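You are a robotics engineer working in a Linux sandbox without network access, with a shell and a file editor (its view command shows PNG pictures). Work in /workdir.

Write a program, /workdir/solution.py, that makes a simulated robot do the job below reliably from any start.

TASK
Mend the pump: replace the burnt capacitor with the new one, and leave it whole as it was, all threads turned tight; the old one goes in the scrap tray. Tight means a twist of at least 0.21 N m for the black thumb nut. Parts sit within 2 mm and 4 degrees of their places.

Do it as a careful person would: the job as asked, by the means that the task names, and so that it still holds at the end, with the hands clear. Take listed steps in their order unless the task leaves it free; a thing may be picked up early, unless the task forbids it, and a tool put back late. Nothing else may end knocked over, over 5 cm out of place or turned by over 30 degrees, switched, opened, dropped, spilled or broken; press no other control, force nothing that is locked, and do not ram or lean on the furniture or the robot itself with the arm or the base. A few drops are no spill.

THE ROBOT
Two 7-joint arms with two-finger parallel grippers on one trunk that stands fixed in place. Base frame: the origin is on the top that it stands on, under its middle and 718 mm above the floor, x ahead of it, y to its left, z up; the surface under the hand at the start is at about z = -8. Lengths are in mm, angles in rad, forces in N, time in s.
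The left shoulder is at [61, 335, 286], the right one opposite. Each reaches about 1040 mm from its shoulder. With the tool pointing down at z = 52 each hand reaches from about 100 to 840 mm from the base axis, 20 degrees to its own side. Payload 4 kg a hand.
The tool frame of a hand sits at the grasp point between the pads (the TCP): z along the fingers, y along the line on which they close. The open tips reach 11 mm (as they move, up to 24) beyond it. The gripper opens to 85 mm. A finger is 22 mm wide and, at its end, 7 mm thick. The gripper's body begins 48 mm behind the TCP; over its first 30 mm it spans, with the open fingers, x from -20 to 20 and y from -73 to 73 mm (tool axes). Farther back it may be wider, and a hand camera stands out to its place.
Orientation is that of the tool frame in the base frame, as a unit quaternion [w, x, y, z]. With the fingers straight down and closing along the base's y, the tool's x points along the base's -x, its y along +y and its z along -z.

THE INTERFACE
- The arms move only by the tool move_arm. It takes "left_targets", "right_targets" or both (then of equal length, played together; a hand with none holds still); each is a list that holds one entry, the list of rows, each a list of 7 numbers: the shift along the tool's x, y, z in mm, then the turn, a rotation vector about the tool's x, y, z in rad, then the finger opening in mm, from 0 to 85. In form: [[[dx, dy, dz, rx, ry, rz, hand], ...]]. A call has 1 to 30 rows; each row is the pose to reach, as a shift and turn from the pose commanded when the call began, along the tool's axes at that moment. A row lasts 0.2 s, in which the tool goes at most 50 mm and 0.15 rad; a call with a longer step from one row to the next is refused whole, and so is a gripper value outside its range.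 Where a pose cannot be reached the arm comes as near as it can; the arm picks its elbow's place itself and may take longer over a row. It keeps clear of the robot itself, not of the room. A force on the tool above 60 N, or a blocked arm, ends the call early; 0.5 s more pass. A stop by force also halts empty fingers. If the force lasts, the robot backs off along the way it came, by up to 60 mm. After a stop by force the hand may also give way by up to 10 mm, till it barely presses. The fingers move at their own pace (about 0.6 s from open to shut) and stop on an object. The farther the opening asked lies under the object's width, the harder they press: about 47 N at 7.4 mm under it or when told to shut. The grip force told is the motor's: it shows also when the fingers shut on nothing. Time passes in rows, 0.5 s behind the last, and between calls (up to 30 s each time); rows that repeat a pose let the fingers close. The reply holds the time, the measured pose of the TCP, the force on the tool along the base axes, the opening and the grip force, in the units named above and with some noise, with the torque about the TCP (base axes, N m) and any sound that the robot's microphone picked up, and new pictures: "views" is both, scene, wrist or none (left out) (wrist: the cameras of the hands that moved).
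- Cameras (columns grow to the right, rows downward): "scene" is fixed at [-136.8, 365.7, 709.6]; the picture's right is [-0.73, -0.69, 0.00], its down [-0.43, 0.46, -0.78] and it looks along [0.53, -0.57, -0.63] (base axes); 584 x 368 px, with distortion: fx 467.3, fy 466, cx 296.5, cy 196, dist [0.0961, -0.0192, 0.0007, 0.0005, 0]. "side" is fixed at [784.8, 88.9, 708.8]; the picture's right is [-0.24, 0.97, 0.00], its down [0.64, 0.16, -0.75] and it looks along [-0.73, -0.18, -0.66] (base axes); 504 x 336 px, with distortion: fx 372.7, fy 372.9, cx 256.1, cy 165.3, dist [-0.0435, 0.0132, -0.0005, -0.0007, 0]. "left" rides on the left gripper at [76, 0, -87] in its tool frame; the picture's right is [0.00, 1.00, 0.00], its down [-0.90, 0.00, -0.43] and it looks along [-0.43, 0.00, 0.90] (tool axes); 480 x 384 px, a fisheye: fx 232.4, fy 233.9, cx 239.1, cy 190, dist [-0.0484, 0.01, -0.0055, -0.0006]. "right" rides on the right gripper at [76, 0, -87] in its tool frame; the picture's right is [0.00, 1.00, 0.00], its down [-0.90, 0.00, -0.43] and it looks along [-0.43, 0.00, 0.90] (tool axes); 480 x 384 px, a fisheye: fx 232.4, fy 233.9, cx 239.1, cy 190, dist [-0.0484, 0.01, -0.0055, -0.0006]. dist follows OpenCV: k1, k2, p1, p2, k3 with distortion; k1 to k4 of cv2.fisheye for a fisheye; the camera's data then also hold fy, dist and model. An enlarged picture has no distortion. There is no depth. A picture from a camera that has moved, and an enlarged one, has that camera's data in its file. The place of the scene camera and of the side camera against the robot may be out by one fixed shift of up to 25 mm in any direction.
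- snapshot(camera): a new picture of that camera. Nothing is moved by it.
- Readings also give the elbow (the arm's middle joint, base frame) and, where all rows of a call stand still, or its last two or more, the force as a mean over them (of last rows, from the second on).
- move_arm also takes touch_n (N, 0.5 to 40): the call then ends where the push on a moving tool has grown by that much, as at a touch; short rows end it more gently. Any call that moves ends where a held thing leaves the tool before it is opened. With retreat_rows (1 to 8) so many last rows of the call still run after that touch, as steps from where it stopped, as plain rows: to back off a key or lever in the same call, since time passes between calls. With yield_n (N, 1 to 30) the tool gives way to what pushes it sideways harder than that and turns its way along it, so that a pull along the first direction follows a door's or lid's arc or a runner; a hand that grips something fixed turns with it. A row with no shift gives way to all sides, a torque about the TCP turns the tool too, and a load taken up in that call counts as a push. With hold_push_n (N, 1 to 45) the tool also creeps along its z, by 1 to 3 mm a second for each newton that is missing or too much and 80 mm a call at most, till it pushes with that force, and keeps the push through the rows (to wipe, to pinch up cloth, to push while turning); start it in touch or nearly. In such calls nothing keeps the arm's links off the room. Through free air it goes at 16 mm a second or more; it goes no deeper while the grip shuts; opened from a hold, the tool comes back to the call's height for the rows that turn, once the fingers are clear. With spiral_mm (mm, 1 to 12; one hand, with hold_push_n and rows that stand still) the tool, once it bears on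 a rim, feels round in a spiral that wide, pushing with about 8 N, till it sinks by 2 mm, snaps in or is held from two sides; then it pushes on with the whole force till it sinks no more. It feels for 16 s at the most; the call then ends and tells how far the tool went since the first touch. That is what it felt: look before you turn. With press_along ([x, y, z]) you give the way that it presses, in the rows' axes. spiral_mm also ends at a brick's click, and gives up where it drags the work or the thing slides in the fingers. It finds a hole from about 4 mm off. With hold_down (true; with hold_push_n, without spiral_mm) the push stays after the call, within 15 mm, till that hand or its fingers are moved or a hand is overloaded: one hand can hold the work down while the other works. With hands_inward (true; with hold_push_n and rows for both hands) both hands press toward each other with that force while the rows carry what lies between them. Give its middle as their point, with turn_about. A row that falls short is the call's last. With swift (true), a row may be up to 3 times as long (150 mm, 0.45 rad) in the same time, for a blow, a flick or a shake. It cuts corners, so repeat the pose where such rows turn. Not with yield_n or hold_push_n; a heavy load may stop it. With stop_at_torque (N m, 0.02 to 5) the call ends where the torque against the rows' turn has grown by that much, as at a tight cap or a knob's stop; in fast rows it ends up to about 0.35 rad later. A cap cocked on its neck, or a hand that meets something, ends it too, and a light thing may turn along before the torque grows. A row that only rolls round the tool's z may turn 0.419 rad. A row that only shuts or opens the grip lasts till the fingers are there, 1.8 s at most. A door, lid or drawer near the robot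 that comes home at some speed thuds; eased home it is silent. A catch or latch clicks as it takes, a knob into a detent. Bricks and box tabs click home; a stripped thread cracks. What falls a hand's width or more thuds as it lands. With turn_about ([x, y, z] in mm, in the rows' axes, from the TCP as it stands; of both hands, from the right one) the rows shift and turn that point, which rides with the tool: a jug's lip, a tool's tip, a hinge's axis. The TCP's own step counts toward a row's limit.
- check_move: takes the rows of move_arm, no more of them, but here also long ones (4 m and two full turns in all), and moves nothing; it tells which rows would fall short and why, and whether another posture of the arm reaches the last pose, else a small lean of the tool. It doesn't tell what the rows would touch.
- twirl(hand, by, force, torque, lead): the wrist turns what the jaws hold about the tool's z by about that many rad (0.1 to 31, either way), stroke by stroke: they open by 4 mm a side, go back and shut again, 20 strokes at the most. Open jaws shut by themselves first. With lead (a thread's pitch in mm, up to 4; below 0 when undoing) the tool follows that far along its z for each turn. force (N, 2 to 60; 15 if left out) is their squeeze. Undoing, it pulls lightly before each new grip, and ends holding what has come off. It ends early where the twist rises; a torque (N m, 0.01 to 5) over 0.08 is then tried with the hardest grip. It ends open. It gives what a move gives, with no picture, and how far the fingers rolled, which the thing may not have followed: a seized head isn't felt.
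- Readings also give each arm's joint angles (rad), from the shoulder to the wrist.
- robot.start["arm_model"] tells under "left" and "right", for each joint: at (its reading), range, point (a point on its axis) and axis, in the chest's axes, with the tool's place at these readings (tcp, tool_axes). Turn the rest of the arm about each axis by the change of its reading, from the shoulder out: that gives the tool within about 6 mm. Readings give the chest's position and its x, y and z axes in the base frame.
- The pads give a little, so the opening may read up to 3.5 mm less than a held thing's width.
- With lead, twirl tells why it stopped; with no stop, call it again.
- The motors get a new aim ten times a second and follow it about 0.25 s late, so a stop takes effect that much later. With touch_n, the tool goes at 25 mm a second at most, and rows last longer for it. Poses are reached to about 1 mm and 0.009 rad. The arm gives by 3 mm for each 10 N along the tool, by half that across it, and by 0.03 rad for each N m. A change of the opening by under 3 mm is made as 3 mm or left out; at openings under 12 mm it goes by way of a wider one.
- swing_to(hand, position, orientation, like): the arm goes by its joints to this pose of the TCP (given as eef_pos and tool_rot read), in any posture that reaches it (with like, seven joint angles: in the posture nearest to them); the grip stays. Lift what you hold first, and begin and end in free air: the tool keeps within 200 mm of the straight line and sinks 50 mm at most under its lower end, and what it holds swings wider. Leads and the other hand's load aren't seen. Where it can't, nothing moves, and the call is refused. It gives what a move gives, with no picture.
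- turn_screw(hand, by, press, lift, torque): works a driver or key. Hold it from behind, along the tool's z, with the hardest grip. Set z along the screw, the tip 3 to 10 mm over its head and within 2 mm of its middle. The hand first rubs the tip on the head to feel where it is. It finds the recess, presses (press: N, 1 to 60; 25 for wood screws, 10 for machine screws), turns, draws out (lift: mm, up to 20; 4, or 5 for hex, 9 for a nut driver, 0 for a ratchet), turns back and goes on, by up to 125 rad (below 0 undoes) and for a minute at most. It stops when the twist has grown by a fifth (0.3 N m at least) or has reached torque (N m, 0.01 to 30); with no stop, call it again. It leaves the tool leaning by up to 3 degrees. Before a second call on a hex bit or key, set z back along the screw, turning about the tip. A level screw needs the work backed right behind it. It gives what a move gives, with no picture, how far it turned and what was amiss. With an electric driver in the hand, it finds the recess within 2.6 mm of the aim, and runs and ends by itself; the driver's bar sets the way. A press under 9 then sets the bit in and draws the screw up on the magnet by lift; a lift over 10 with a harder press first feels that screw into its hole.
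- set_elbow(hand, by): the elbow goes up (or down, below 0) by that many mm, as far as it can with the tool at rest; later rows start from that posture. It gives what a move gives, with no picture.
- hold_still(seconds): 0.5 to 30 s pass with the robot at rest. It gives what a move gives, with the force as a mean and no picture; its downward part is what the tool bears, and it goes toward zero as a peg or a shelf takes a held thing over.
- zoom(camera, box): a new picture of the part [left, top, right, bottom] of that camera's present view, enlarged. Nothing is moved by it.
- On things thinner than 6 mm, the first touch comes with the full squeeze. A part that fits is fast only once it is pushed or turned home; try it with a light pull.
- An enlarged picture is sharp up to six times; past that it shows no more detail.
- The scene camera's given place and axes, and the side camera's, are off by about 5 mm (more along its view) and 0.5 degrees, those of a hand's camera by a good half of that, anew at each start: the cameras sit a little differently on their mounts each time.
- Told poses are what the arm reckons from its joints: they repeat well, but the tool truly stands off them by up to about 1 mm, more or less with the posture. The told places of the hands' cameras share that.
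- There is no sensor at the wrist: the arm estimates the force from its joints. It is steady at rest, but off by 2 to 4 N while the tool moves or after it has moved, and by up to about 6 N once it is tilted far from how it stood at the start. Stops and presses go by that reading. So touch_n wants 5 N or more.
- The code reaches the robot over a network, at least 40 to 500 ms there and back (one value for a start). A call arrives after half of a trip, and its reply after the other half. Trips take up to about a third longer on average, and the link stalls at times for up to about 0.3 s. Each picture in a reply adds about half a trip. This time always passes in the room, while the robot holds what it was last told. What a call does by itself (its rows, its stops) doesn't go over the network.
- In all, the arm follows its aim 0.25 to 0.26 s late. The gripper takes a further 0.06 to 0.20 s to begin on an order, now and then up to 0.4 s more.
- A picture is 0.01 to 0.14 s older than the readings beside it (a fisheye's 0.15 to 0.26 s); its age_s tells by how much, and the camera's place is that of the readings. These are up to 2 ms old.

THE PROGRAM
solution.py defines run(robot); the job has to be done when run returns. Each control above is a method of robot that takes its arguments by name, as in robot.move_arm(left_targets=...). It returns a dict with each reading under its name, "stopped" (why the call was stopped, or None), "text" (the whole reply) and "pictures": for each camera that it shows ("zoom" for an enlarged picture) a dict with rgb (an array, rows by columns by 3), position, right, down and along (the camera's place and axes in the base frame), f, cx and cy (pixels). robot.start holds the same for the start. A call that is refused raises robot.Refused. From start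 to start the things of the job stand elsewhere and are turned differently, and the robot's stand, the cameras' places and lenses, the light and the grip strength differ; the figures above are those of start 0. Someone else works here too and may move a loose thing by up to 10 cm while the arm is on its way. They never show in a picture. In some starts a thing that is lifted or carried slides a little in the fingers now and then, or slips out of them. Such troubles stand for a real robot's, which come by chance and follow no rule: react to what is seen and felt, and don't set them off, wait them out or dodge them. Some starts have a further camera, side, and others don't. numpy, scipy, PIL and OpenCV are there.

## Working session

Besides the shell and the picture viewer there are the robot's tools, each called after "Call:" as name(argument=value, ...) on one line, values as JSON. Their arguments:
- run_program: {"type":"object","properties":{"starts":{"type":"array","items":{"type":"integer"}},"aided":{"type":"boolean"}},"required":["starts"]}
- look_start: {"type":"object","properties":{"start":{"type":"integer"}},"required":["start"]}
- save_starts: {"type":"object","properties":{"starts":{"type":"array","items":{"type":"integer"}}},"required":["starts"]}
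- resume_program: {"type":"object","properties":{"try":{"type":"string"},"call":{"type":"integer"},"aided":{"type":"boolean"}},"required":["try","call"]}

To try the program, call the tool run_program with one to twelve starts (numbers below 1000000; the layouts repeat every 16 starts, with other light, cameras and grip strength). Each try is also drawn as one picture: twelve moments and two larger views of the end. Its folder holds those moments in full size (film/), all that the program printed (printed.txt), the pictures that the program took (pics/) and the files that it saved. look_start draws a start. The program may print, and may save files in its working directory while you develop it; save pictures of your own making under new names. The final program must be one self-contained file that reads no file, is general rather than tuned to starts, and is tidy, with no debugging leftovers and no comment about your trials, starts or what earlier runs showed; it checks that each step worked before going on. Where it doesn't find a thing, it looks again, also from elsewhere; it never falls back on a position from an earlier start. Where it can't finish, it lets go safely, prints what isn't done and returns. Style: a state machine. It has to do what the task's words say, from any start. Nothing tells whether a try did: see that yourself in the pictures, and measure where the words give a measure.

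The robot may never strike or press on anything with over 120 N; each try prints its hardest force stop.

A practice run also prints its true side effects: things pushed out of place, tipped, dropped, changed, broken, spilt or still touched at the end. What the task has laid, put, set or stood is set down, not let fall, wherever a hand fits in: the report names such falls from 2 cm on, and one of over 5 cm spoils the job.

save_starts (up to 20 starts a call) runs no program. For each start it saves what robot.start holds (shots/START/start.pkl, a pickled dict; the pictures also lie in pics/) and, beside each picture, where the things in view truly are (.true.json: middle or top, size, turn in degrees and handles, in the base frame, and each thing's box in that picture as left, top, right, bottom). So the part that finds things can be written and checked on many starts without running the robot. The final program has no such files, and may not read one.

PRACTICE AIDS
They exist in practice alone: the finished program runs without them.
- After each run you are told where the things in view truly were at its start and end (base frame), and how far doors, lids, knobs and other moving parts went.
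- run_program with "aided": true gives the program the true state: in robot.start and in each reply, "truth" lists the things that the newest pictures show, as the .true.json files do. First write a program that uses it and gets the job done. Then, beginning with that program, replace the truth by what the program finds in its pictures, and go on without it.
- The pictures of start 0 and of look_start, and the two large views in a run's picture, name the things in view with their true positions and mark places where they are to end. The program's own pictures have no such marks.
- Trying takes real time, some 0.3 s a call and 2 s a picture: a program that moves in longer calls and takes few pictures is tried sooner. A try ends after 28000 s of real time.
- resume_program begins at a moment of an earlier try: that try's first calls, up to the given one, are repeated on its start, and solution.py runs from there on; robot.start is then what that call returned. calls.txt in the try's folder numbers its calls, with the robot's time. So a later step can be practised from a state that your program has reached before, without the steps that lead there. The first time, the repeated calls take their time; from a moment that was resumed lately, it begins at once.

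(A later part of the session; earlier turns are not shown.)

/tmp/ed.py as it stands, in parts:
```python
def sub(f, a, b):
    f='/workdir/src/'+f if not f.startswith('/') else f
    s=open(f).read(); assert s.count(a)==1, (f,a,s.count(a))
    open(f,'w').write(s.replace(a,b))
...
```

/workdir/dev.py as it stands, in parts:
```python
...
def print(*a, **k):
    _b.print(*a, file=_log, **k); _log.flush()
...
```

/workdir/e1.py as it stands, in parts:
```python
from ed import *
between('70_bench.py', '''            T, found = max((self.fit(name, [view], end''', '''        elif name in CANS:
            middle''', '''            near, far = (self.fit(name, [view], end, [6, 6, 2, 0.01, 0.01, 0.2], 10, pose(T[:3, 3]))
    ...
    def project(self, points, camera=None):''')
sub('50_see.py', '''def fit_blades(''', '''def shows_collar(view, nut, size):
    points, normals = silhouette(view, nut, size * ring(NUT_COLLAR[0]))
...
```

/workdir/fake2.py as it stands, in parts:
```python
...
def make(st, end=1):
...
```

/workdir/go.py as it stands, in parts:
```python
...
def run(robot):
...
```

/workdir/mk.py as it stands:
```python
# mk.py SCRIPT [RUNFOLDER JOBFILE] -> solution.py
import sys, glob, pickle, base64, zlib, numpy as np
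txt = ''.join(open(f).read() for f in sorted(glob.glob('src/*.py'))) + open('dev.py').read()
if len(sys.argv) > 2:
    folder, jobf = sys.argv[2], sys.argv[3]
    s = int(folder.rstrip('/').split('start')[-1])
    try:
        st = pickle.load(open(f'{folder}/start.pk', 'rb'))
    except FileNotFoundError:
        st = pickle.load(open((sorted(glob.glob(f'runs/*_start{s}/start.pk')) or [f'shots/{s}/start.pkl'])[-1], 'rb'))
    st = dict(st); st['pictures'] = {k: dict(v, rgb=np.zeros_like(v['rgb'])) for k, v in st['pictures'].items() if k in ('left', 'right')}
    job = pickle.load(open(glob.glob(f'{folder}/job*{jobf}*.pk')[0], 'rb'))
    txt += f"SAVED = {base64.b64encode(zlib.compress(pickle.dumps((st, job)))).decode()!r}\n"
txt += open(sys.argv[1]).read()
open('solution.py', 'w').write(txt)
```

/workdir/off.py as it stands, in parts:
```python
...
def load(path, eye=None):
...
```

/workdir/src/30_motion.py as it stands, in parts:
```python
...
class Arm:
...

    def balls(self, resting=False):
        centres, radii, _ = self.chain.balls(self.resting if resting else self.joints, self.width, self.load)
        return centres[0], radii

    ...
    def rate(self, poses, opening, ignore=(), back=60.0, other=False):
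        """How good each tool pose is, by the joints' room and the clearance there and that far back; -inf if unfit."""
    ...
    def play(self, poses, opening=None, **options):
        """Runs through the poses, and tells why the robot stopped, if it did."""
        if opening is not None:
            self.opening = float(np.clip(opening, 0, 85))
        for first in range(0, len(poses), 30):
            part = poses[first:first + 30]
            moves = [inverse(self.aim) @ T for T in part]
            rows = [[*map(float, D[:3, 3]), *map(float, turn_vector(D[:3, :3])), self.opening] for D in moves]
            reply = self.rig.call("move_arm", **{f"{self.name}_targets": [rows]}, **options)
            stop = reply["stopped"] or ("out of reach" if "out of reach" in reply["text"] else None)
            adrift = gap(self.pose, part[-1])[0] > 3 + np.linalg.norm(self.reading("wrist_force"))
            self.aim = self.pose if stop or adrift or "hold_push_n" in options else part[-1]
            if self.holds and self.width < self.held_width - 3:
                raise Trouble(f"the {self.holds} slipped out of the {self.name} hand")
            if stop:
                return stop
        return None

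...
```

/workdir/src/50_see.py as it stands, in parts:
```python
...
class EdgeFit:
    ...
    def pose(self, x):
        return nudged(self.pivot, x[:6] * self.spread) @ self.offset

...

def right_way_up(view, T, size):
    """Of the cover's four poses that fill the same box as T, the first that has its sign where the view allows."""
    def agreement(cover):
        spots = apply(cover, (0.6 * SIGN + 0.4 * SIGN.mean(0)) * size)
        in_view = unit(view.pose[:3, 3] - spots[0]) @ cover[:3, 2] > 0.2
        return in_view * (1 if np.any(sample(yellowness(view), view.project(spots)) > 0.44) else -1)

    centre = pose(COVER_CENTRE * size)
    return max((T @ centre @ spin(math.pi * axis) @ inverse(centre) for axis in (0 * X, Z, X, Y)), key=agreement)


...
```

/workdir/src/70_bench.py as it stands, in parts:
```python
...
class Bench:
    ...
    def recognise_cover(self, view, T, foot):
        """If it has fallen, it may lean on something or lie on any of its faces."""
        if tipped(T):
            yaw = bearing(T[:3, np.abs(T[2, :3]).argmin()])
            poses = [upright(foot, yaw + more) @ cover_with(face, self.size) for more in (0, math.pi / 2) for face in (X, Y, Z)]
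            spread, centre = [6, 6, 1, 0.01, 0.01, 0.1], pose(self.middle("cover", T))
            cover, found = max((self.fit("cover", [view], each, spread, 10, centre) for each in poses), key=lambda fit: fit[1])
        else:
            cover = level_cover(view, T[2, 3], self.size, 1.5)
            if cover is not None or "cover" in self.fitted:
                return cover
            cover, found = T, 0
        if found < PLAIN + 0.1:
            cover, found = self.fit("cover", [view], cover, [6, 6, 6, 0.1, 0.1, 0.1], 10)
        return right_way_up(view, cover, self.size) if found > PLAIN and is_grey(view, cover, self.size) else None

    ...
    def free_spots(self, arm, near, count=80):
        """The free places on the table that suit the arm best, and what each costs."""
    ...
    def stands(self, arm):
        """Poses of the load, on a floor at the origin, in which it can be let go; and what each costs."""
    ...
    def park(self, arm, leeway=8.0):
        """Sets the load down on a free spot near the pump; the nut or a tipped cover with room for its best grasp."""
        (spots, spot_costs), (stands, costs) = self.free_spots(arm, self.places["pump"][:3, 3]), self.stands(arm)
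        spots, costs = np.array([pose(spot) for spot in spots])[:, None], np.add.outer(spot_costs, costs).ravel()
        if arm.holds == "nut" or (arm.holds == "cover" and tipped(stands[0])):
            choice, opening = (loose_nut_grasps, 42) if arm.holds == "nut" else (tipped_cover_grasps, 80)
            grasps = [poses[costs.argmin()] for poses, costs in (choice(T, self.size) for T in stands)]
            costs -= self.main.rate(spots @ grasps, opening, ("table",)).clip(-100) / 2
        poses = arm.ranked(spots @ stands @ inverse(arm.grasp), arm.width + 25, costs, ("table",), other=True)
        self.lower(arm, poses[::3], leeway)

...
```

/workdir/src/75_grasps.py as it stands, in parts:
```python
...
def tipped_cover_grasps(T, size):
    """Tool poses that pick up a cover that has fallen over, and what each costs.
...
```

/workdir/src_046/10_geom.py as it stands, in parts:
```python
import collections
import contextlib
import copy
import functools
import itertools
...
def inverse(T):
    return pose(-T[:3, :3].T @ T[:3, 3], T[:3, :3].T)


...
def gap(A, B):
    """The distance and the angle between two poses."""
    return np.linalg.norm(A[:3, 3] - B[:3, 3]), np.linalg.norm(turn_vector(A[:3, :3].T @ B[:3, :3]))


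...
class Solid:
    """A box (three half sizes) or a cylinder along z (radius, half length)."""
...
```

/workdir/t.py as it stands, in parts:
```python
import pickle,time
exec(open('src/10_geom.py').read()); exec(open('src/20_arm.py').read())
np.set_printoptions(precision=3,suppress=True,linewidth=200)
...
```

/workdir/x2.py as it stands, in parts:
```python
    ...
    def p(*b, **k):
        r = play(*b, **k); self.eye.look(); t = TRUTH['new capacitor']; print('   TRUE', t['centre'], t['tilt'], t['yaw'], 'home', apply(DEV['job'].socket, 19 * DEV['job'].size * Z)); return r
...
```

```bash
cd /workdir && cut -c1-300 runs/049_start167/log.txt | sed 's/ q=\[[^]]*\]//; s/move_arm//; s/the commanded pose.*//; s/ M=\[[^]]*\]//' | grep -v "^   place [^c]" | sed -n '/#127 /,/== take_nut/p' | grep -vE "n=[0-9]+  t=.*/0.[012] $" | grep -v "found 0.[0-4]" | cut -c1-170; cat t/dry.py | head -40
```

```text
  #127  left n=12  t=1063.8 p=[68.6, -110.4, 100.3] F=[1.1, 0.5, -2.3] w=62.8/20.5 
  #128  left n=8 {'touch_n': 10.0} t=1066.1 p=[67.8, -109.8, 62.0] F=[-0.1, 1.9, -2.5] w=62.8/20.5 
  #129  left n=15 {'touch_n': 7.0} t=1068.6 p=[68.2, -109.9, 56.6] F=[0.3, 2.2, 1.4] w=62.8/20.7 stopped in row 9 (left hand): the force on the tool changed by as much as
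   place cover [  39.38 -129.78   20.83] x [ 0. -0. -1.] z [-0.5  -0.86  0.  ]
== take_cover #131 t=1070.8 main=left size=0.999 table=-4.6 cpu=68
== turn_cover #131 t=1070.8 main=left size=0.999 table=-4.6 cpu=68
  picture v133_turn_cover_zl
    fit cover 1 found 0.84 moved [-0.04  1.39  0.4 ] turned [-1.8  -0.03 -0.04]
  #136  left n=11 {'touch_n': 10.0} t=1082.4 p=[54.5, -100.4, 80.7] F=[0.5, -0.4, -0.4] w=71.2/0.0 
  #137  left n=1  t=1083.7 p=[54.4, -100.5, 81.0] F=[0.3, -0.3, -0.6] w=56.0/25.6 
  #138  left n=5  t=1085.9 p=[53.6, -100.5, 131.7] F=[-2.3, 0.4, -2.2] w=56.0/23.4 
   place cover [ 70.91 -73.85  66.61] x [-0.  0.  1.] z [ 0.53  0.85 -0.  ]
== park_cover #138 t=1085.9 main=left size=0.999 table=-4.6 cpu=72
  #139  left n=4  t=1089.1 p=[85.3, -132.1, 125.3] F=[-0.3, 0.5, -1.4] w=56.0/23.2 
  #140  left n=8 {'touch_n': 10.0} t=1091.3 p=[85.4, -132.6, 104.8] F=[-0.2, 0.5, 0.1] w=56.0/23.4 stopped in row 7 (left hand): the force on the tool changed by as much 
  #141  left n=4 {'touch_n': 10.0} t=1092.6 p=[85.6, -132.6, 104.8] F=[-0.4, 0.3, -0.9] w=56.0/23.1 stopped in row 3 (left hand): the force on the tool changed by as much
!! TROUBLE park_cover something is in the way of the cover ['park_cover', 'park', 'lower']
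park_cover: something is in the way of the cover
== recover #141 t=1092.6 main=left size=0.999 table=-4.6 cpu=74
  picture v142_recover_zl
    fit cover 1 found 0.75 moved [ 0.31 -0.33 11.95] turned [-0.25  0.2  -0.18]
    fit cover 1 found 0.76 moved [-0.09 -0.03  0.14] turned [-0.04 -0.02 -0.03]
  #143  left n=5  t=1099.1 p=[114.8, -101.9, 149.7] F=[-0.1, -1.1, -2.0] w=56.0/23.4 
  #144  left n=6 {'touch_n': 10.0} t=1101.0 p=[115.5, -101.9, 119.4] F=[-0.4, -0.9, -1.5] w=56.0/23.1 
  #145  left n=27 {'touch_n': 7.0} t=1105.2 p=[116.0, -102.8, 104.8] F=[-1.1, 0.6, -1.6] w=56.0/22.9 stopped in row 18 (left hand): the force on the tool changed by as mu
   place cover [131.67 -75.85  66.26] x [-0.  0.  1.] z [0.5  0.87 0.  ]
== take_cover #147 t=1107.3 main=left size=0.999 table=-4.6 cpu=78
== turn_cover #147 t=1107.3 main=left size=0.999 table=-4.6 cpu=78
  picture v150_turn_cover_zl
    fit cover 1 found 0.52 moved [ -5.94 -14.48  -1.2 ] turned [ 7.1  -0.1  -0.13]
    fit cover 1 found 0.82 moved [ 0.16  3.05 -0.41] turned [-0.6  -0.02  0.02]
  #154  left n=10 {'touch_n': 10.0} t=1125.5 p=[116.5, -100.2, 80.3] F=[0.5, -0.1, -2.0] w=71.5/0.0 
  #155  left n=1  t=1127.3 p=[116.5, -100.3, 80.5] F=[-0.1, -0.2, -2.1] w=56.5/23.4 
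  #156  left n=5  t=1129.0 p=[116.0, -100.3, 130.6] F=[-0.6, 0.1, -2.6] w=56.5/23.3 
   place cover [ 100.57 -127.42   65.8 ] x [-0. -0.  1.] z [-0.51 -0.86 -0.  ]
== park_cover #156 t=1129.0 main=left size=0.999 table=-4.6 cpu=82
  #157  left n=12  t=1133.9 p=[95.1, -111.2, 125.8] F=[-2.0, -1.2, -3.1] w=56.5/22.9 
  #158  left n=11  t=1136.8 p=[75.2, -122.4, 125.9] F=[0.0, -0.6, -0.8] w=56.5/22.2 
  #159  left n=11  t=1139.7 p=[55.1, -131.9, 126.1] F=[0.8, -0.6, -2.2] w=56.5/23.2 
  #160 swing_to left n=0  t=1142.5 p=[55.2, -132.4, 125.6] F=[0.2, -0.3, -4.1] w=56.5/22.6 
  #161  left n=8 {'touch_n': 10.0} t=1144.8 p=[55.3, -132.3, 88.6] F=[-0.2, 0.0, -1.9] w=56.5/23.4 
  #162  left n=15 {'touch_n': 7.0} t=1147.8 p=[54.8, -133.3, 80.8] F=[-0.2, -1.4, -0.6] w=56.5/23.1 stopped in row 11 (left hand): the force on the tool changed by as muc
   place cover [  86.29 -133.32   66.18] x [-0. -0.  1.] z [ 1. -0.  0.]
== take_cover #164 t=1149.9 main=left size=0.999 table=-4.6 cpu=84
== turn_cover #164 t=1149.9 main=left size=0.999 table=-4.6 cpu=84
  picture v166_turn_cover_zl
    fit cover 1 found 0.51 moved [ 1.74  0.04 -0.57] turned [ 0.12 -0.02 -0.1 ]
    fit cover 1 found 0.54 moved [-0.87  0.08 -0.77] turned [ 0.17  0.57 -0.36]
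  #170  left n=10 {'touch_n': 10.0} t=1162.5 p=[68.2, -134.1, 76.0] F=[-0.5, 0.5, 0.0] w=71.2/0.0 
  #171  left n=1  t=1164.0 p=[68.1, -133.8, 75.9] F=[0.4, 0.6, -1.0] w=56.5/26.3 
  #172  left n=5  t=1165.7 p=[68.3, -133.7, 126.3] F=[-0.2, 2.3, -0.9] w=56.5/26.2 
   place cover [  87.66 -133.55   17.71] x [ 0.01 -0.01 -1.  ] z [1.   0.   0.01]
== park_cover #172 t=1165.7 main=left size=0.999 table=-4.6 cpu=88
  #173  left n=13  t=1172.7 p=[126.5, -28.9, 209.8] F=[-0.4, 2.7, -1.2] w=56.5/25.8 
  #174  left n=13  t=1176.0 p=[135.4, 124.5, 211.6] F=[2.5, 1.1, -1.7] w=56.5/25.9 
  #175  left n=12  t=1179.1 p=[119.1, 168.7, 82.7] F=[0.2, 1.8, -1.4] w=56.5/26.5 
  #176  left n=8 {'touch_n': 10.0} t=1181.4 p=[120.0, 168.1, 48.0] F=[-0.8, 1.5, -0.7] w=56.5/25.8 
  #177  left n=16 {'touch_n': 7.0} t=1184.5 p=[120.6, 167.4, 37.2] F=[0.3, 2.9, -0.7] w=56.5/26.3 stopped in row 12 (left hand): the force on the tool changed by as much 
   place cover [ 62.41 167.    56.76] x [-1.    0.    0.01] z [0.01 0.   1.  ]
== take_cover #179 t=1186.7 main=left size=0.999 table=-4.6 cpu=92
  picture v182_take_cover_zl
    fit board 1 found 0.70 moved [0.14 1.88 0.08] turned [-0.    0.   -0.07]
  picture v184_take_cover_zl
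!! TROUBLE take_cover the cover is not where it was ['take_cover', 'see_cover', 'see']
take_cover: the cover is not where it was
== recover #184 t=1196.6 main=left size=0.999 table=-4.6 cpu=93
  picture v189_recover_zr
  picture v191_recover_zr
   place cover [ 78.02 109.6   56.35] x [-1.    0.07  0.  ] z [ 0. -0.  1.]
== take_cover #191 t=1214.3 main=left size=0.999 table=-4.6 cpu=94
  picture v196_take_cover_zl
    fit board 1 found 0.53 moved [ 0.54 -1.75  0.09] turned [ 0.   -0.   -0.07]
  picture v199_take_cover_zl
  #202  left n=11 {'touch_n': 10.0} t=1241.2 p=[108.4, 108.0, 48.4] F=[-1.4, 0.0, -0.7] w=68.5/0.1 
  #203  left n=1  t=1242.5 p=[108.4, 107.2, 48.8] F=[-2.3, -0.1, 0.2] w=56.0/25.8 
  #204  left n=4  t=1244.0 p=[108.7, 107.3, 60.5] F=[-1.4, 0.2, -1.9] w=56.0/25.9 
  #205  left n=7  t=1246.1 p=[108.6, 107.5, 136.8] F=[0.0, -1.3, -3.6] w=56.0/26.2 
  picture v206_take_cover_zl
    fit cover 1 found 0.69 moved [-0.31  0.39 -0.96] turned [ 0.25 -0.16  0.13]
    fit cover 1 found 0.64 moved [  0.55   0.4  -16.75] turned [  0.46 -28.84   0.16]
    fit cover 1 found 0.64 moved [-0.9   0.4  -6.34] turned [ 0.38 -9.96  0.15]
    fit cover 1 found 0.65 moved [1.2  0.4  4.27] turned [0.3  9.48 0.13]
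    fit cover 1 found 0.65 moved [ 6.53  0.4  13.33] turned [ 0.21 28.35  0.12]
    fit cover 1 found 0.64 moved [  3.75   0.38 -12.14] turned [ 0.32 -0.18  0.14]
    fit cover 1 found 0.66 moved [-0.01  0.01  0.03] turned [ 0.02  0.25 -0.01]
   place cover [ 78.27 108.98  57.86] x [-1.    0.06 -0.  ] z [-0.  0.  1.]
== fit_cover #206 t=1246.1 main=left size=0.999 table=-4.6 cpu=99
  #207  left n=8  t=1253.0 p=[191.4, 39.6, 198.6] F=[0.9, -1.1, -1.3] w=56.0/25.9 
  #208  left n=8  t=1255.6 p=[270.4, -12.8, 267.4] F=[0.1, 0.0, -1.2] w=56.0/26.3 
  picture v209_fit_cover_zl
    fit cover 1 found 0.62 moved [-0.5   0.49 -0.5 ] turned [-0.28 -0.22  0.04]
    fit cover 1 found 0.61 moved [-1.12  0.52 -5.86] turned [-0.16 -9.91  0.05]
    fit cover 1 found 0.62 moved [1.   0.49 4.71] turned [-0.33  9.48  0.09]
    fit cover 1 found 0.61 moved [  3.52   0.47 -11.66] turned [-0.25 -0.14  0.06]
    fit cover 1 found 0.66 moved [ 0.03  0.09 -0.29] turned [ 0.08 -0.27  0.05]
  #210  left n=1  t=1260.9 p=[270.4, -12.8, 246.9] F=[-1.6, -0.8, -0.8] w=56.0/25.7 
  #211  left n=12 {'touch_n': 9} t=1264.0 p=[269.7, -12.4, 187.4] F=[-0.2, 2.3, -3.4] w=56.0/26.2 
  #212  left n=1  t=1264.9 p=[270.6, -13.1, 186.2] F=[-2.4, 0.8, -2.0] w=56.0/26.1 
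  #213  left n=2  t=1266.0 p=[269.5, -12.3, 185.6] F=[-1.6, 0.1, -1.6] w=56.0/25.6 
  #214  left n=2  t=1267.0 p=[270.5, -12.7, 185.3] F=[-2.6, -0.5, -1.8] w=56.0/26.3 
  #215  left n=24 {'touch_n': 12} t=1272.4 p=[270.2, -12.6, 168.9] F=[-2.3, -1.1, -1.1] w=56.0/23.1 stopped in row 23 (left hand): the force on the tool changed by as muc
  picture v219_fit_cover_zl
   place cover [265.63 -41.99 178.01] x [-0.14 -0.99  0.  ] z [0. 0. 1.]
== take_nut #219 t=1275.7 main=left size=0.999 table=-4.6 cpu=105
import sys; sys.path.insert(0,'/workdir')
from fake2 import *
import traceback
def dry(st, end=1):
    r,job=make(st, end)
    job.done.add('survey')
    job.recognise=lambda name,view,T: T
    job.fit=lambda name,views,T,*a: (T,1)
    job.nut_height=lambda v: 0
    G['fit_blades']=lambda v,T,s:(T,1)
    G['sign_near']=lambda *a: np.zeros((3,2))
    G['sample']=lambda *a: np.linspace(0,1,50)
    cnt={}
    def cal(eye,sights,cover,size):
        cnt[eye.arm.name[0]]=len(sights); eye.correction=np.full(6,1e-6); return cover,size,0
    G['calibrate']=cal
    def seat(s,T,*a): s.go(T)
    def peck(s,T,a,b): s.go(shift(z=a)@T); s.go(shift(z=10)@T); return s.pose[:3,3]
    Arm.peck=peck; Arm.press=lambda s,h,f,snd: f>40 and s.rig.heard.append('snap')
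    Arm.seat=seat; Arm.tug=lambda s: True
    out=[]; t0=time.time(); state='measure'; n=0
    hd=job.hold_down
    def hd2():
        try: T=hd(); D=inverse(job.places['pump'])@T; out.append(f"press {apply(D,24*Z)[:2].round()} z{D[:3,2].round(1)}"); return T
        except Trouble as e: out.append(f'NOHOLD {e}'); return job.helper.aim
    job.hold_down=hd2
    while state and n<30:
        n+=1
        try:
            was=state; state=getattr(job,state)()
        except Trouble as e:
            out.append(f'TROUBLE {state}: {e} @{[f.name for f in traceback.extract_tb(e.__traceback__)][1:]}'); break
        if was=='park_cover': out.append(f"nut {job.places['nut'][:2,3].round()} cover {job.places['cover'][:2,3].round()}")
        if state=='relay_new': out.append('RELAY '+' '.join(f'{a.name} {a.width:.0f}' for a in job.rig.arms if a.holds))
        if was=='relay_new': out.append(f"to {job.middle('new').round()}")
        if was=='hand_over': out.append(f"meet {job.main.pose[:3,3].round()}")
    print(st,end,job.main.name,cnt,round(r.t),f'{time.time()-t0:.0f}s',*out,flush=True)
for st in sys.argv[1:]: dry(abs(int(st)), -1 if st[0]=='-' else 1)
```

```bash
cd /workdir && cat fake2.py | head -90
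```

```text
exec(open('/workdir/fake.py').read().split('def make(')[0].replace('G = Job.measure', 'G = Job.measure'))
EXTRA = {4: dict(tray=(120, 631, 60), block=(30, 198, 0), leaflet=(-150, 400, 95)), 8: dict(tray=(11, 210, 100), block=(40, -195, 0), leaflet=(-210, 50, 90)), 14: dict(block=(236, 27, 0))}
AXIS = {1: -159, 7: -90}
Fake.hold_still = lambda s, **k: s.reply()
_tw = Fake.twirl
def tw(s, hand, by, **o):
    r = _tw(s, hand, by); r['text'] = 'come off, torque asked for'; return r
Fake.twirl = tw
def make(st, end=1):
    r = Fake(st); job = r.job = Job(r); t = _t.truth(st); rig = job.rig
    p = t['blue water pump']; job.size = s = p['size'][0] / 223; rig.table = z = p['foot_top_z'][0]
    job.note_pump(upright([*t['black thumb nut']['centre'][:2], z + 183 * s], math.radians(p['yaw'])))
    job.rig.footprints += list(apply(job.places['pump'], oblong(-10 * X, 220, 108))[:, :2])
    for n, m in (('tray', 'scrap tray'), ('block', 'spares block'), ('leaflet', 'water pump leaflet')):
        x, y, yaw = (*t[m]['centre'][:2], t[m]['yaw']) if m in t else EXTRA[st][n]
        T = upright([x, y, z], math.radians(yaw))
        if n == 'leaflet': T = T @ shift(y=-94) @ spin(-LEAFLET_LEAN * X); job.rig.footprints += list(apply(T, list(itertools.product((-180, 180), (0,), (0, 280))))[:, :2])
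        else: job.rig.footprints += list(apply(T, ring(40, n=8))[:, :2])
        job.note(n, T)
    k = t['new capacitor']; job.rig.footprints.append(k['centre'][:2])
    yaw = AXIS.get(st % 16, k['yaw'] + 90)
    job.note('new', frame([*k['centre'][:2], z + 14.8 * s], end * heading(math.radians(yaw)), Z) @ shift(z=-20 * s))
    take = job.take
    def take2(arm, name, width, *a): r.thing[arm.name] = width; take(arm, name, width, *a)
    job.take = take2
    return r, job
Eye.zoom = Eye.look = lambda s, *a, **k: s.first
```

```bash
cd /workdir && cat > t/lj.py <<'E'
import sys; sys.path.insert(0,'/workdir')
from fake2 import *
import pickle
def job_at(run, part):
    st=int(run.split('start')[-1])%16
    d=pickle.load(open(glob.glob(f'/workdir/runs/{run}/job*{part}*.pk')[0],'rb'))
    r,job=make(st); rig=job.rig
    job.size, job.places, rig.footprints, rig.table = d['size'], d['places'], d['footprints'], d['table']
    rig.solids = {k: [Solid(inverse(a), *h) for a, h in v] for k, v in d['solids'].items()}
    job.main, job.helper = rig.arms if d['main'] == 'left' else rig.arms[::-1]
    for a, v in zip(rig.arms, d['arms']):
        a.opening, a.holds, a.grasp, a.held_width, a.load, _, a.eye.correction = v
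        rig.readings[a.name+'_grip_width']=a.held_width if a.holds else 85
    for k, v in d.get('more', {}).items(): setattr(job, k, v)
    return r,job
E
cat > t/tc2.py <<'E'
from lj import *
r,j=job_at('049_start167','042_park'); arm=j.main
(spots, sc), (stands, costs) = j.free_spots(arm, j.places["pump"][:3, 3]), j.stands(arm)
S=np.array([pose(s) for s in spots])[:,None]
grasps=[p[c.argmin()] for p,c in (tipped_cover_grasps(T,j.size) for T in stands)]
print(grasps[0])
a=j.main.rate(S@grasps,80,("table",)).reshape(80,-1)
b=arm.rate(S@stands@inverse(arm.grasp),arm.width+25,("table",)).reshape(80,-1)
for i in range(80): print(spots[i,:2].round(), sc[i].round(), np.isfinite(a[i]).sum(), np.isfinite(b[i]).sum(), np.isfinite(a[i]+b[i]).sum(), (a[i].clip(-100)/2+b[i]).max().round())
E
cd t && OMP_NUM_THREADS=1 python3 tc2.py 2>&1 | tail -86 | head -60
```

```text
Traceback (most recent call last):
  File "/workdir/t/tc2.py", line 2, in <module>
    r,j=job_at('049_start167','042_park'); arm=j.main
        ~~~~~~^^^^^^^^^^^^^^^^^^^^^^^^^^^
  File "/workdir/t/lj.py", line 7, in job_at
    r,job=make(st); rig=job.rig
          ~~~~^^^^
  File "/workdir/fake2.py", line 10, in make
    r = Fake(st); job = r.job = Job(r); t = _t.truth(st); rig = job.rig
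  File "<string>", line 17, in __init__
FileNotFoundError: [Errno 2] No such file or directory: 'shots/7/start.pkl'
```

```bash
cd /workdir && OMP_NUM_THREADS=1 python3 t/tc2.py 2>&1 | tail -86 | head -50
```

```text
[[-0.   -1.   -0.    0.  ]
 [-0.71  0.   -0.7  12.43]
 [ 0.7   0.   -0.71 42.3 ]
 [ 0.    0.    0.    1.  ]]
[ 115. -103.] 36.0 0 12 0 -54.0
[  85. -133.] 37.0 0 11 0 -52.0
[  55. -133.] 40.0 0 11 0 -53.0
[ 85. 167.] 40.0 0 0 0 -inf
[ 85. 137.] 40.0 0 0 0 -inf
[  55. -163.] 41.0 0 11 0 -53.0
[  85. -103.] 41.0 0 7 0 -56.0
[ 85. 107.] 41.0 0 0 0 -inf
[  85. -163.] 41.0 0 11 0 -52.0
[ 115. -133.] 41.0 0 12 0 -52.0
[ 55. 137.] 41.0 0 0 0 -inf
[145.  47.] 42.0 0 9 0 -62.0
[115. -73.] 42.0 0 8 0 -64.0
[115.  77.] 42.0 0 8 0 -75.0
[ 55. 167.] 42.0 0 0 0 -inf
[  25. -133.] 44.0 0 11 0 -53.0
[145.  17.] 44.0 0 9 0 -62.0
[ 145. -103.] 44.0 0 9 0 -57.0
[ 25. 137.] 44.0 0 0 0 -inf
[145. -73.] 44.0 0 8 0 -57.0
[  25. -163.] 45.0 0 11 0 -53.0
[145. -13.] 45.0 0 10 0 -62.0
[145. -43.] 45.0 0 9 0 -58.0
[  85. -193.] 45.0 0 8 0 -55.0
[115. 107.] 45.0 0 0 0 -inf
[145.  77.] 45.0 0 12 0 -65.0
[115. -43.] 46.0 0 0 0 -inf
[  55. -103.] 46.0 0 4 0 -61.0
[ 55. 107.] 46.0 0 0 0 -inf
[115. 197.] 46.0 0 0 0 -inf
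[115.  47.] 46.0 0 0 0 -inf
[ 145. -133.] 46.0 0 10 0 -55.0
[115. -13.] 46.0 0 0 0 -inf
[115.  17.] 46.0 0 0 0 -inf
[115. 167.] 46.0 0 0 0 -inf
[ 25. 167.] 46.0 0 0 0 -inf
[ 355. -133.] 47.0 0 4 0 -68.0
[ 355. -163.] 47.0 0 9 0 -54.0
[ 115. -163.] 47.0 0 11 0 -56.0
[115. 137.] 47.0 0 0 0 -inf
[85. 77.] 48.0 0 0 0 -inf
[ 235. -163.] 48.0 0 0 0 -inf
[ 85. -73.] 48.0 0 0 0 -inf
[ 325. -163.] 48.0 0 2 0 -64.0
[ 355. -193.] 48.0 0 11 0 -55.0
[ 235. -193.] 48.0 0 4 0 -66.0
```

```bash
cd /workdir && grep -h "^!! TROUBLE.*slipped" runs/0[2-4]*/log.txt | awk '{print $3,$5}' | sort | uniq -c | sort -rn; ls -d runs/0[2-4]* | wc -l; grep -l "^!! TROUBLE.*cover slipped" runs/*/log.txt
```

```text
      7 take_cover cover
      7 start_nut nut
      7 park_nut nut
      4 hand_over new
      3 pick_new new
      2 relay_new new
      2 park_cover cover
      2 fit_cover cover
      1 turn_cover cover
      1 scrap_old old
      1 check_blades new
151
runs/025_start75/log.txt
runs/037_start95/log.txt
runs/038_start110/log.txt
runs/038_start113/log.txt
runs/038_start95/log.txt
runs/042_start135/log.txt
runs/046_start143/log.txt
runs/047_start167/log.txt
runs/048_start167/log.txt
runs/049_start167/log.txt
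```

```bash
cd /workdir && for r in 025_start75 037_start95 038_start110 038_start113 042_start135 046_start143; do echo "--- $r"; grep -B4 -A1 "^!! TROUBLE.*cover slipped" runs/$r/log.txt | sed 's/ q=\[[^]]*\]//; s/move_arm//; s/the commanded pose.*//; s/ M=\[[^]]*\]//' | cut -c1-200; done
```

```text
--- 025_start75
  #248  left n=11 {'touch_n': 10.0} t=683.0 p=[175.5, -7.6, 53.0] F=[-0.2, -1.0, -0.3] w=75.7/0.1 
  #249  left n=1  t=684.2 p=[175.8, -8.0, 53.1] F=[0.5, -1.1, -1.7] w=55.8/18.9 
  #250  left n=4  t=685.6 p=[175.8, -7.7, 65.4] F=[0.5, 0.9, -3.2] w=55.8/18.1 
  #251  left n=7  t=687.2 p=[175.5, -8.1, 124.8] F=[0.1, 0.1, -1.5] w=50.7/0.0 stopped in row 6 (left hand): the held thing left the tool; 
!! TROUBLE take_cover the cover slipped out of the left hand ['take_cover', 'rise', 'go', 'play']
   place cover [196.27   4.05  62.26] x [0.87 0.49 0.  ] z [-0. -0.  1.]
--- 037_start95
  #113  right n=10 {'touch_n': 10.0} t=382.1 p=[260.8, -55.2, 167.7] F=[-0.5, -1.1, -0.1] w=66.7/0.0 
  #114  right n=1  t=383.6 p=[261.3, -54.8, 167.9] F=[0.0, -1.1, 0.3] w=53.4/25.2 
  #115  right n=4  t=385.2 p=[260.9, -55.2, 179.8] F=[-0.6, -0.9, -1.2] w=53.4/26.0 
  #116  right n=7  t=387.7 p=[261.9, -54.8, 252.2] F=[-0.2, -1.4, -1.6] w=48.4/0.0 stopped in row 7 (right hand): the held thing left the tool; 
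!! TROUBLE take_cover the cover slipped out of the right hand ['take_cover', 'rise', 'go', 'play']
   place pump [265.23 -76.43 174.53] x [ 0.19 -0.98 -0.  ] z [-0. -0.  1.]
--- 038_start110
  #146  left n=10 {'touch_n': 10.0} t=483.2 p=[220.2, -160.1, 173.2] F=[-0.1, 1.7, 0.4] w=69.2/0.1 
  #147  left n=1  t=484.4 p=[220.3, -160.3, 174.2] F=[-0.4, 1.1, 0.2] w=56.7/25.7 
  #148  left n=4  t=485.9 p=[220.0, -159.9, 185.7] F=[-0.6, 1.5, -0.5] w=56.7/25.4 
  #149  left n=7  t=487.5 p=[220.6, -160.3, 245.5] F=[1.5, -0.1, -0.9] w=52.0/0.1 stopped in row 6 (left hand): the held thing left the tool; 
!! TROUBLE take_cover the cover slipped out of the left hand ['take_cover', 'rise', 'go', 'play']
   place pump [ 227.84 -182.88  182.33] x [ 0.28 -0.96 -0.  ] z [ 0. -0.  1.]
--- 038_start113
  #110  right n=11 {'touch_n': 10.0} t=366.8 p=[222.1, 52.4, 161.5] F=[-1.6, 0.8, 1.7] w=66.5/0.0 
  #111  right n=1  t=368.2 p=[222.1, 52.1, 161.4] F=[-1.0, 0.4, 1.3] w=53.2/20.4 
  #112  right n=4  t=369.7 p=[222.1, 52.2, 173.3] F=[1.0, 0.1, -2.1] w=53.2/19.9 
  #113  right n=6  t=371.8 p=[222.0, 52.9, 246.3] F=[-0.1, -0.2, -1.4] w=48.0/0.0 stopped in row 6 (right hand): the held thing left the tool; 
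!! TROUBLE take_cover the cover slipped out of the right hand ['take_cover', 'rise', 'go', 'play']
   place pump [224.4   30.09 168.33] x [ 0.09 -1.   -0.  ] z [-0. -0.  1.]
--- 042_start135
  #256  left n=11 {'touch_n': 10.0} t=703.4 p=[115.2, -102.3, 48.6] F=[-2.3, -1.4, 0.6] w=68.7/0.1 
  #257  left n=1  t=704.4 p=[115.2, -102.1, 48.8] F=[-2.5, -1.2, 0.5] w=56.4/33.4 
  #258  left n=4  t=705.8 p=[115.1, -102.2, 60.8] F=[-1.5, 0.5, -2.9] w=56.4/32.6 
  #259  left n=7  t=707.1 p=[115.0, -102.4, 109.6] F=[-0.9, -0.4, -2.0] w=51.2/0.1 stopped in row 5 (left hand): the held thing left the tool; 
!! TROUBLE take_cover the cover slipped out of the left hand ['take_cover', 'rise', 'go', 'play']
   place cover [ 95.2  -90.75  57.29] x [-0.87  0.5  -0.  ] z [0. 0. 1.]
--- 046_start143
  #109  right n=10 {'touch_n': 10.0} t=352.9 p=[261.0, -53.7, 168.0] F=[1.0, 0.3, 1.9] w=67.2/0.1 
  #110  right n=1  t=354.2 p=[261.0, -53.8, 168.2] F=[1.0, 0.3, 2.0] w=53.6/18.8 
  #111  right n=4  t=355.7 p=[261.0, -53.4, 180.1] F=[1.6, 0.6, -0.2] w=53.6/18.5 
  #112  right n=7  t=357.2 p=[260.8, -54.1, 226.6] F=[-0.4, -0.1, 1.2] w=48.4/0.0 stopped in row 5 (right hand): the held thing left the tool; 
!! TROUBLE take_cover the cover slipped out of the right hand ['take_cover', 'rise', 'go', 'play']
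   place pump [264.7  -76.01 175.2 ] x [ 0.19 -0.98 -0.  ] z [-0. -0.  1.]
```

```bash
cd /workdir && head -30 src/10_geom.py && cat > x4.py <<'E'
from ed import *
sub('10_geom.py','import contextlib\n','import contextlib\nimport copy\n')
sub('30_motion.py','''    def balls(self, resting=False):''','''    def emptied(self):
        """For planning ahead: the arm without its load."""
        arm = copy.copy(self)
        arm.load = ()
        return arm

    def balls(self, resting=False):''')
sub('70_bench.py','''costs -= self.main.rate(spots @ grasps''','''costs -= self.main.emptied().rate(spots @ grasps''')
sub('50_see.py','''def right_way_up(view, T, size):
    """Of the cover's four poses that fill the same box as T, the first that has its sign where the view allows."""''','''def right_way_up(view, T, size, likely):
    """Of the cover's four poses that fill the same box as T, one that has its sign where the view allows;
    of these the nearest to the likely pose."""''')
sub('50_see.py','''> 0.44) else -1)
''','''> 0.44) else -1), -gap(cover, likely)[1]
''')
sub('70_bench.py','right_way_up(view, cover, self.size) if','right_way_up(view, cover, self.size, T) if')
E
PYTHONPATH=. python3 x4.py && sed -i 's/j.main.rate(S@grasps/j.main.emptied().rate(S@grasps/' t/tc2.py && OMP_NUM_THREADS=1 python3 t/tc2.py 2>&1 | tail -80 | head -20; python3 mk.py go.py runs/047_start167 275_recover
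```

```text
import collections
import contextlib
import copy
import functools
import itertools
import math

import cv2
import numpy as np
from scipy import ndimage
from scipy.optimize import least_squares
from scipy.sparse.csgraph import dijkstra
from scipy.spatial.transform import Rotation
from scipy.stats import qmc

HANDS = ("left", "right")
X, Y, Z = np.eye(3)


class Trouble(Exception):
    """A step did not work out; the state machine decides what comes next."""


class Barred(Trouble):
    """An arm cannot get where it is needed."""


class Missing(Trouble):
    def __init__(self, name):
        super().__init__(f"the {name} is not where it was")
[ 115. -103.] 36.0 1 12 1 -33.0
[  85. -133.] 37.0 1 11 1 -5.0
[  55. -133.] 40.0 2 11 2 -4.0
[ 85. 167.] 40.0 0 0 0 -inf
[ 85. 137.] 40.0 0 0 0 -inf
[  55. -163.] 41.0 3 11 3 -3.0
[  85. -103.] 41.0 2 7 2 -10.0
[ 85. 107.] 41.0 0 0 0 -inf
[  85. -163.] 41.0 2 11 2 -5.0
[ 115. -133.] 41.0 0 12 0 -52.0
[ 55. 137.] 41.0 0 0 0 -inf
[145.  47.] 42.0 0 9 0 -62.0
[115. -73.] 42.0 1 8 1 -38.0
[115.  77.] 42.0 0 8 0 -75.0
[ 55. 167.] 42.0 0 0 0 -inf
[  25. -133.] 44.0 2 11 2 -4.0
[145.  17.] 44.0 0 9 0 -62.0
[ 145. -103.] 44.0 1 9 1 -29.0
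[ 25. 137.] 44.0 0 0 0 -inf
[145. -73.] 44.0 0 8 0 -57.0
```

Call:
resume_program(try="047_start167", call=275, aided=true)

```text
start 167: the program ran to its end; ended at 1677 s after 393 calls; force stops 0; side effects: none; picture: runs/050_start167/film.png
truly, at the start (base frame, mm): blue water pump middle [267.0, -32.0, 90.0], turned -98.0 degrees; grey terminal cover middle [269.0, -19.0, 145.0], turned -98.0 degrees; new capacitor middle [245.0, 219.0, 11.0], turned 132.0 degrees; black thumb nut middle [266.0, -42.0, 185.0], turned -98.0 degrees; scrap tray top [286.0, -289.0, -2.0], turned -58.0 degrees; water pump leaflet middle [477.0, -10.0, 118.0], turned -80.0 degrees; work cloth middle [592.0, 232.0, -6.0], its own corners [[247.0, 576.0, -5.0], [435.0, -218.0, -6.0], [895.0, -75.0, -6.0], [760.0, 648.0, -5.0]], 100% lying open; scrap tray middle [286.0, -289.0, 7.0], turned -58.0 degrees; spares block middle [210.0, 161.0, 4.0], turned -99.0 degrees; ball bearing middle [700.0, 326.0, 60.0], turned -80.0 degrees; red side cutters middle [676.0, 57.0, 2.0], turned 55.0 degrees
truly, at the end (base frame, mm): blue water pump middle [267.0, -32.0, 90.0], turned -98.0 degrees; grey terminal cover middle [269.0, -20.0, 145.0], turned -99.0 degrees; new capacitor middle [271.0, -2.0, 139.0], turned 82.0 degrees; black thumb nut middle [265.0, -43.0, 185.0], turned 32.0 degrees; burnt capacitor middle [289.0, -293.0, 13.0], turned -148.0 degrees; scrap tray top [286.0, -289.0, -2.0], turned -58.0 degrees
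truly, parts that move: red side cutters handle turns from 0 (shut) to 38 (open) degrees: 0 at the start, 0 to 0 on the way, 0 at the end; orange side cutters handle turns from 0 (shut) to 38 (open) degrees: 0 at the start, 0 to 0 on the way, 0 at the end
park_cover#62: the cover slipped out of the left hand
take_cover#141: the left hand met something on its way in
take_cover#148: the cover is not where it was
fit_cover#229: the cover does not go in
END finish 1677.0 left
```

```bash
cd /workdir && cat > lv.sh <<'E'
# lv.sh RUN FROM TO
cut -c1-300 runs/$1/log.txt | sed 's/ q=\[[^]]*\]//; s/move_arm//; s/; the commanded pose.*//; s/ M=\[[^]]*\]//; s/stopped in row \([0-9]*\) .*changed by.*/STOP\1/' | sed -n "/$2/,/$3/p" | grep -vE "n=[0-9]+  t=.*/0.[012] $" | grep -v "found 0.[0-4]" | cut -c1-${4:-150}
E
chmod +x lv.sh; ./lv.sh 050_start167 "== recover #1 " "== take_nut" | grep -E "^==|place cover|TROUBLE|STOP" ; ./lv.sh 050_start167 "== take_cover #1[23]" "== fit_cover" | head -40
```

```text
== recover #1 t=773.1 main=left size=0.999 table=-4.6 cpu=1
   place cover [134.2  -97.37  24.38] x [-0.99 -0.11 -0.  ] z [ 0.11 -0.99  0.  ]
== take_cover #11 t=796.5 main=left size=0.999 table=-4.6 cpu=5
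== turn_cover #11 t=796.5 main=left size=0.999 table=-4.6 cpu=5
   place cover [134.65 -98.95  28.91] x [-0.99 -0.11  0.01] z [ 0.11 -0.99  0.07]
== park_cover #23 t=833.8 main=left size=0.999 table=-4.6 cpu=10
  #29  left n=16 {'touch_n': 7.0} t=851.1 p=[86.2, -133.6, 48.8] F=[-0.4, 1.0, 0.4] w=62.8/23.0 STOP6
   place cover [ 121.57 -118.07   30.86] x [ 0.87 -0.5   0.  ] z [ 0.5   0.87 -0.  ]
== take_cover #31 t=853.2 main=left size=0.999 table=-4.6 cpu=11
== turn_cover #31 t=853.2 main=left size=0.999 table=-4.6 cpu=11
   place cover [ 123.61 -117.28   23.8 ] x [ 0.87 -0.5  -0.  ] z [ 0.5   0.87 -0.  ]
== park_cover #41 t=875.5 main=left size=0.999 table=-4.6 cpu=15
  #46  left n=16 {'touch_n': 7.0} t=894.6 p=[92.1, -149.9, 54.8] F=[-1.8, 1.4, -0.9] w=62.8/22.3 STOP14
   place cover [ 112.31 -179.22   65.71] x [0.   0.01 1.  ] z [ 0.86 -0.5  -0.  ]
== take_cover #48 t=897.1 main=left size=0.999 table=-4.6 cpu=18
== turn_cover #48 t=897.1 main=left size=0.999 table=-4.6 cpu=18
   place cover [  57.55 -148.84   65.8 ] x [0. 0. 1.] z [-0.87  0.49  0.  ]
== park_cover #60 t=927.5 main=left size=0.999 table=-4.6 cpu=22
!! TROUBLE park_cover the cover slipped out of the left hand ['park_cover', 'park', 'lower', 'travel', 'play']
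== recover #62 t=934.8 main=left size=0.999 table=-4.6 cpu=23
   place cover [  96.52 -223.77   23.63] x [ 0.2  -0.98  0.  ] z [-0.98 -0.2   0.  ]
== take_cover #66 t=939.5 main=left size=0.999 table=-4.6 cpu=27
== turn_cover #66 t=939.5 main=left size=0.999 table=-4.6 cpu=27
   place cover [  97.13 -223.55   24.07] x [ 0.2  -0.98  0.  ] z [-0.98 -0.2  -0.  ]
== park_cover #74 t=960.7 main=left size=0.999 table=-4.6 cpu=31
  #77  left n=16 {'touch_n': 7.0} t=969.2 p=[85.0, -133.3, 42.0] F=[-1.6, -1.7, -1.6] w=62.8/22.9 STOP11
   place cover [  89.84 -172.     24.02] x [ 0.87 -0.49  0.  ] z [-0.49 -0.87  0.  ]
== take_cover #79 t=971.4 main=left size=0.999 table=-4.6 cpu=32
== turn_cover #79 t=971.4 main=left size=0.999 table=-4.6 cpu=32
   place cover [  89.66 -172.94   23.81] x [ 0.87 -0.49  0.  ] z [-0.49 -0.87  0.  ]
== park_cover #89 t=993.6 main=left size=0.999 table=-4.6 cpu=35
  #94  left n=15 {'touch_n': 7.0} t=1012.4 p=[99.4, -170.5, 54.0] F=[1.0, 1.1, -1.2] w=62.5/22.5 STOP11
   place cover [ 101.63 -135.74   65.13] x [0. 0. 1.] z [ 0.5   0.87 -0.  ]
== take_cover #96 t=1014.6 main=left size=0.999 table=-4.6 cpu=40
== turn_cover #96 t=1014.6 main=left size=0.999 table=-4.6 cpu=40
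   place cover [  67.98 -186.98   65.49] x [0. 0. 1.] z [-0.51 -0.86  0.  ]
== park_cover #105 t=1033.4 main=left size=0.999 table=-4.6 cpu=44
  #112  left n=16 {'touch_n': 7.0} t=1055.7 p=[115.2, -102.8, 80.6] F=[-1.2, -0.2, -0.1] w=56.5/26.1 STOP12
   place cover [ 142.82 -118.64   65.64] x [-0. -0.  1.] z [ 0.87 -0.5   0.  ]
== take_cover #114 t=1058.0 main=left size=0.999 table=-4.6 cpu=46
== turn_cover #114 t=1058.0 main=left size=0.999 table=-4.6 cpu=46
   place cover [ 144.79 -120.16   66.01] x [-0.  0.  1.] z [ 0.87 -0.5   0.  ]
== park_cover #123 t=1074.0 main=left size=0.999 table=-4.6 cpu=50
  #128  left n=15 {'touch_n': 7.0} t=1092.1 p=[120.3, 167.1, 45.5] F=[-3.1, 0.4, 0.5] w=56.0/26.9 STOP6
   place cover [109.21 167.47  64.21] x [ 1.    0.   -0.01] z [ 0.01 -0.    1.  ]
== take_cover #130 t=1094.2 main=left size=0.999 table=-4.6 cpu=54
  #140  left n=10 {'touch_n': 10.0} t=1109.5 p=[121.7, 158.3, 76.1] F=[-0.7, 2.6, 0.3] w=68.5/0.8 STOP5
  #141  left n=8 {'touch_n': 10.0} t=1110.7 p=[121.5, 157.3, 75.5] F=[0.5, 2.3, 3.4] w=68.8/0.6 STOP3
!! TROUBLE take_cover the left hand met something on its way in ['take_cover', 'reach']
   place cover [110.4  157.74  59.28] x [1. 0. 0.] z [-0.  0.  1.]
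== recover #141 t=1110.7 main=left size=0.999 table=-4.6 cpu=54
== take_cover #142 t=1112.4 main=left size=0.999 table=-4.6 cpu=54
!! TROUBLE take_cover the cover is not where it was ['take_cover', 'see_cover', 'see']
== recover #148 t=1124.2 main=left size=0.999 table=-4.6 cpu=56
   place cover [119.71 109.76  56.21] x [ 1.   -0.01  0.  ] z [-0. -0.  1.]
== take_cover #156 t=1145.0 main=left size=0.999 table=-4.6 cpu=57
   place cover [120.9  109.66  57.96] x [ 1.   -0.01 -0.  ] z [0. 0. 1.]
== fit_cover #171 t=1176.8 main=left size=0.999 table=-4.6 cpu=62
  #183  left n=24 {'touch_n': 12} t=1210.3 p=[267.8, -24.1, 174.3] F=[-1.0, 0.0, -2.3] w=56.0/23.2 STOP18
  #188  left n=15 {'touch_n': 12} t=1216.8 p=[268.1, -24.0, 174.1] F=[0.7, 0.3, -1.7] w=56.0/23.7 STOP10
  #193  left n=14 {'touch_n': 12} t=1223.3 p=[268.0, -24.0, 173.7] F=[0.8, -0.3, -1.1] w=56.0/23.4 STOP9
  #198  left n=14 {'touch_n': 12} t=1229.7 p=[267.9, -23.8, 173.8] F=[0.8, 0.1, 1.9] w=56.0/23.9 STOP8
  #203  left n=15 {'touch_n': 12} t=1236.2 p=[267.9, -24.3, 174.1] F=[2.1, 1.0, 1.1] w=56.0/23.3 STOP10
  #208  left n=16 {'touch_n': 12} t=1242.5 p=[267.8, -24.0, 173.6] F=[-2.1, 1.0, 0.5] w=56.5/23.0 STOP8
  #213  left n=13 {'touch_n': 12} t=1248.2 p=[267.7, -23.9, 173.8] F=[3.6, 0.1, 0.5] w=56.5/23.8 STOP6
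  #218  left n=13 {'touch_n': 12} t=1254.3 p=[267.8, -24.3, 173.8] F=[0.3, -0.3, 0.2] w=56.5/23.9 STOP7
  #223  left n=15 {'touch_n': 12} t=1260.8 p=[267.6, -23.9, 173.8] F=[0.5, 0.3, 0.3] w=56.5/23.4 STOP9
  #228  left n=15 {'touch_n': 12} t=1267.4 p=[267.8, -24.4, 173.7] F=[0.1, 0.6, 0.7] w=56.5/24.0 STOP10
!! TROUBLE fit_cover the cover does not go in ['fit_cover', 'seat']
== recover #229 t=1268.3 main=left size=0.999 table=-4.6 cpu=68
== fit_cover #234 t=1275.1 main=left size=0.999 table=-4.6 cpu=72
  #244  left n=25 {'touch_n': 12} t=1298.2 p=[267.9, -23.8, 173.7] F=[1.3, 2.8, -0.3] w=56.5/23.4 STOP22
   place cover [265.29 -43.2  178.54] x [-0.14 -0.99  0.  ] z [-0.  0.  1.]
== take_nut #248 t=1301.2 main=left size=0.999 table=-4.6 cpu=77
== take_cover #130 t=1094.2 main=left size=0.999 table=-4.6 cpu=54
  picture v133_take_cover_zl
    fit board 1 found 0.78 moved [-0.02 -2.37  0.05] turned [0.   0.   0.03]
  picture v136_take_cover_zl
  #140  left n=10 {'touch_n': 10.0} t=1109.5 p=[121.7, 158.3, 76.1] F=[-0.7, 2.6, 0.3] w=68.5/0.8 STOP5
  #141  left n=8 {'touch_n': 10.0} t=1110.7 p=[121.5, 157.3, 75.5] F=[0.5, 2.3, 3.4] w=68.8/0.6 STOP3
!! TROUBLE take_cover the left hand met something on its way in ['take_cover', 'reach']
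   place pump [265.21 -44.93 178.75] x [-0.14 -0.99 -0.  ] z [-0. -0.  1.]
   place stud [265.21 -44.93 178.75] x [-0.14 -0.99 -0.  ] z [-0. -0.  1.]
   place cover [110.4  157.74  59.28] x [1. 0. 0.] z [-0.  0.  1.]
   place new [271.03  -3.25 121.  ] x [-0.14 -0.99 -0.  ] z [-0. -0.  1.]
take_cover: the left hand met something on its way in
== recover #141 t=1110.7 main=left size=0.999 table=-4.6 cpu=54
== take_cover #142 t=1112.4 main=left size=0.999 table=-4.6 cpu=54
  picture v145_take_cover_zl
    fit board 1 found 0.80 moved [ 0.04 -0.51  0.05] turned [ 0.   0.  -0.1]
  picture v148_take_cover_zl
!! TROUBLE take_cover the cover is not where it was ['take_cover', 'see_cover', 'see']
   place pump [265.25 -45.44 178.8 ] x [-0.14 -0.99 -0.  ] z [-0. -0.  1.]
   place stud [265.25 -45.44 178.8 ] x [-0.14 -0.99 -0.  ] z [-0. -0.  1.]
   place new [271.14  -3.77 121.05] x [-0.14 -0.99 -0.  ] z [-0. -0.  1.]
take_cover: the cover is not where it was
== recover #148 t=1124.2 main=left size=0.999 table=-4.6 cpu=56
  picture v154_recover_zr
  picture v156_recover_zr
   place cover [119.71 109.76  56.21] x [ 1.   -0.01  0.  ] z [-0. -0.  1.]
== take_cover #156 t=1145.0 main=left size=0.999 table=-4.6 cpu=57
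  picture v162_take_cover_zl
    fit board 1 found 0.78 moved [0.08 1.35 0.07] turned [-0.    0.    0.03]
  picture v164_take_cover_zl
  #167  left n=10 {'touch_n': 10.0} t=1171.3 p=[101.1, 109.7, 49.4] F=[0.4, 1.2, -1.8] w=68.5/0.1 
  #168  left n=1  t=1173.0 p=[101.1, 109.6, 49.5] F=[-0.6, 1.3, 1.6] w=56.5/23.0 
  #169  left n=4  t=1174.5 p=[101.0, 109.5, 61.9] F=[-1.2, -0.1, -1.8] w=56.5/23.0 
  #170  left n=7  t=1176.8 p=[100.7, 109.7, 137.7] F=[-0.7, 0.4, -2.4] w=56.5/23.2 
  picture v171_take_cover_zl
    fit cover 1 found 0.71 moved [ 0.82 -0.32 -0.21] turned [-0.32  0.04 -0.01]
    fit cover 1 found 0.71 moved [-10.97  -0.32   5.81] turned [-0.29 28.63 -0.01]
    fit cover 1 found 0.71 moved [-2.82 -0.32  2.5 ] turned [-0.31  9.75 -0.01]
    fit cover 1 found 0.71 moved [ 3.86 -0.32 -3.46] turned [-0.38 -9.55  0.02]
    fit cover 1 found 0.71 moved [  8.3   -0.32 -11.17] turned [ -0.34 -28.57  -0.  ]
```

```bash
cd /workdir && python3 mk.py go.py && cp -r src src_050
```

```text
(no output)
```

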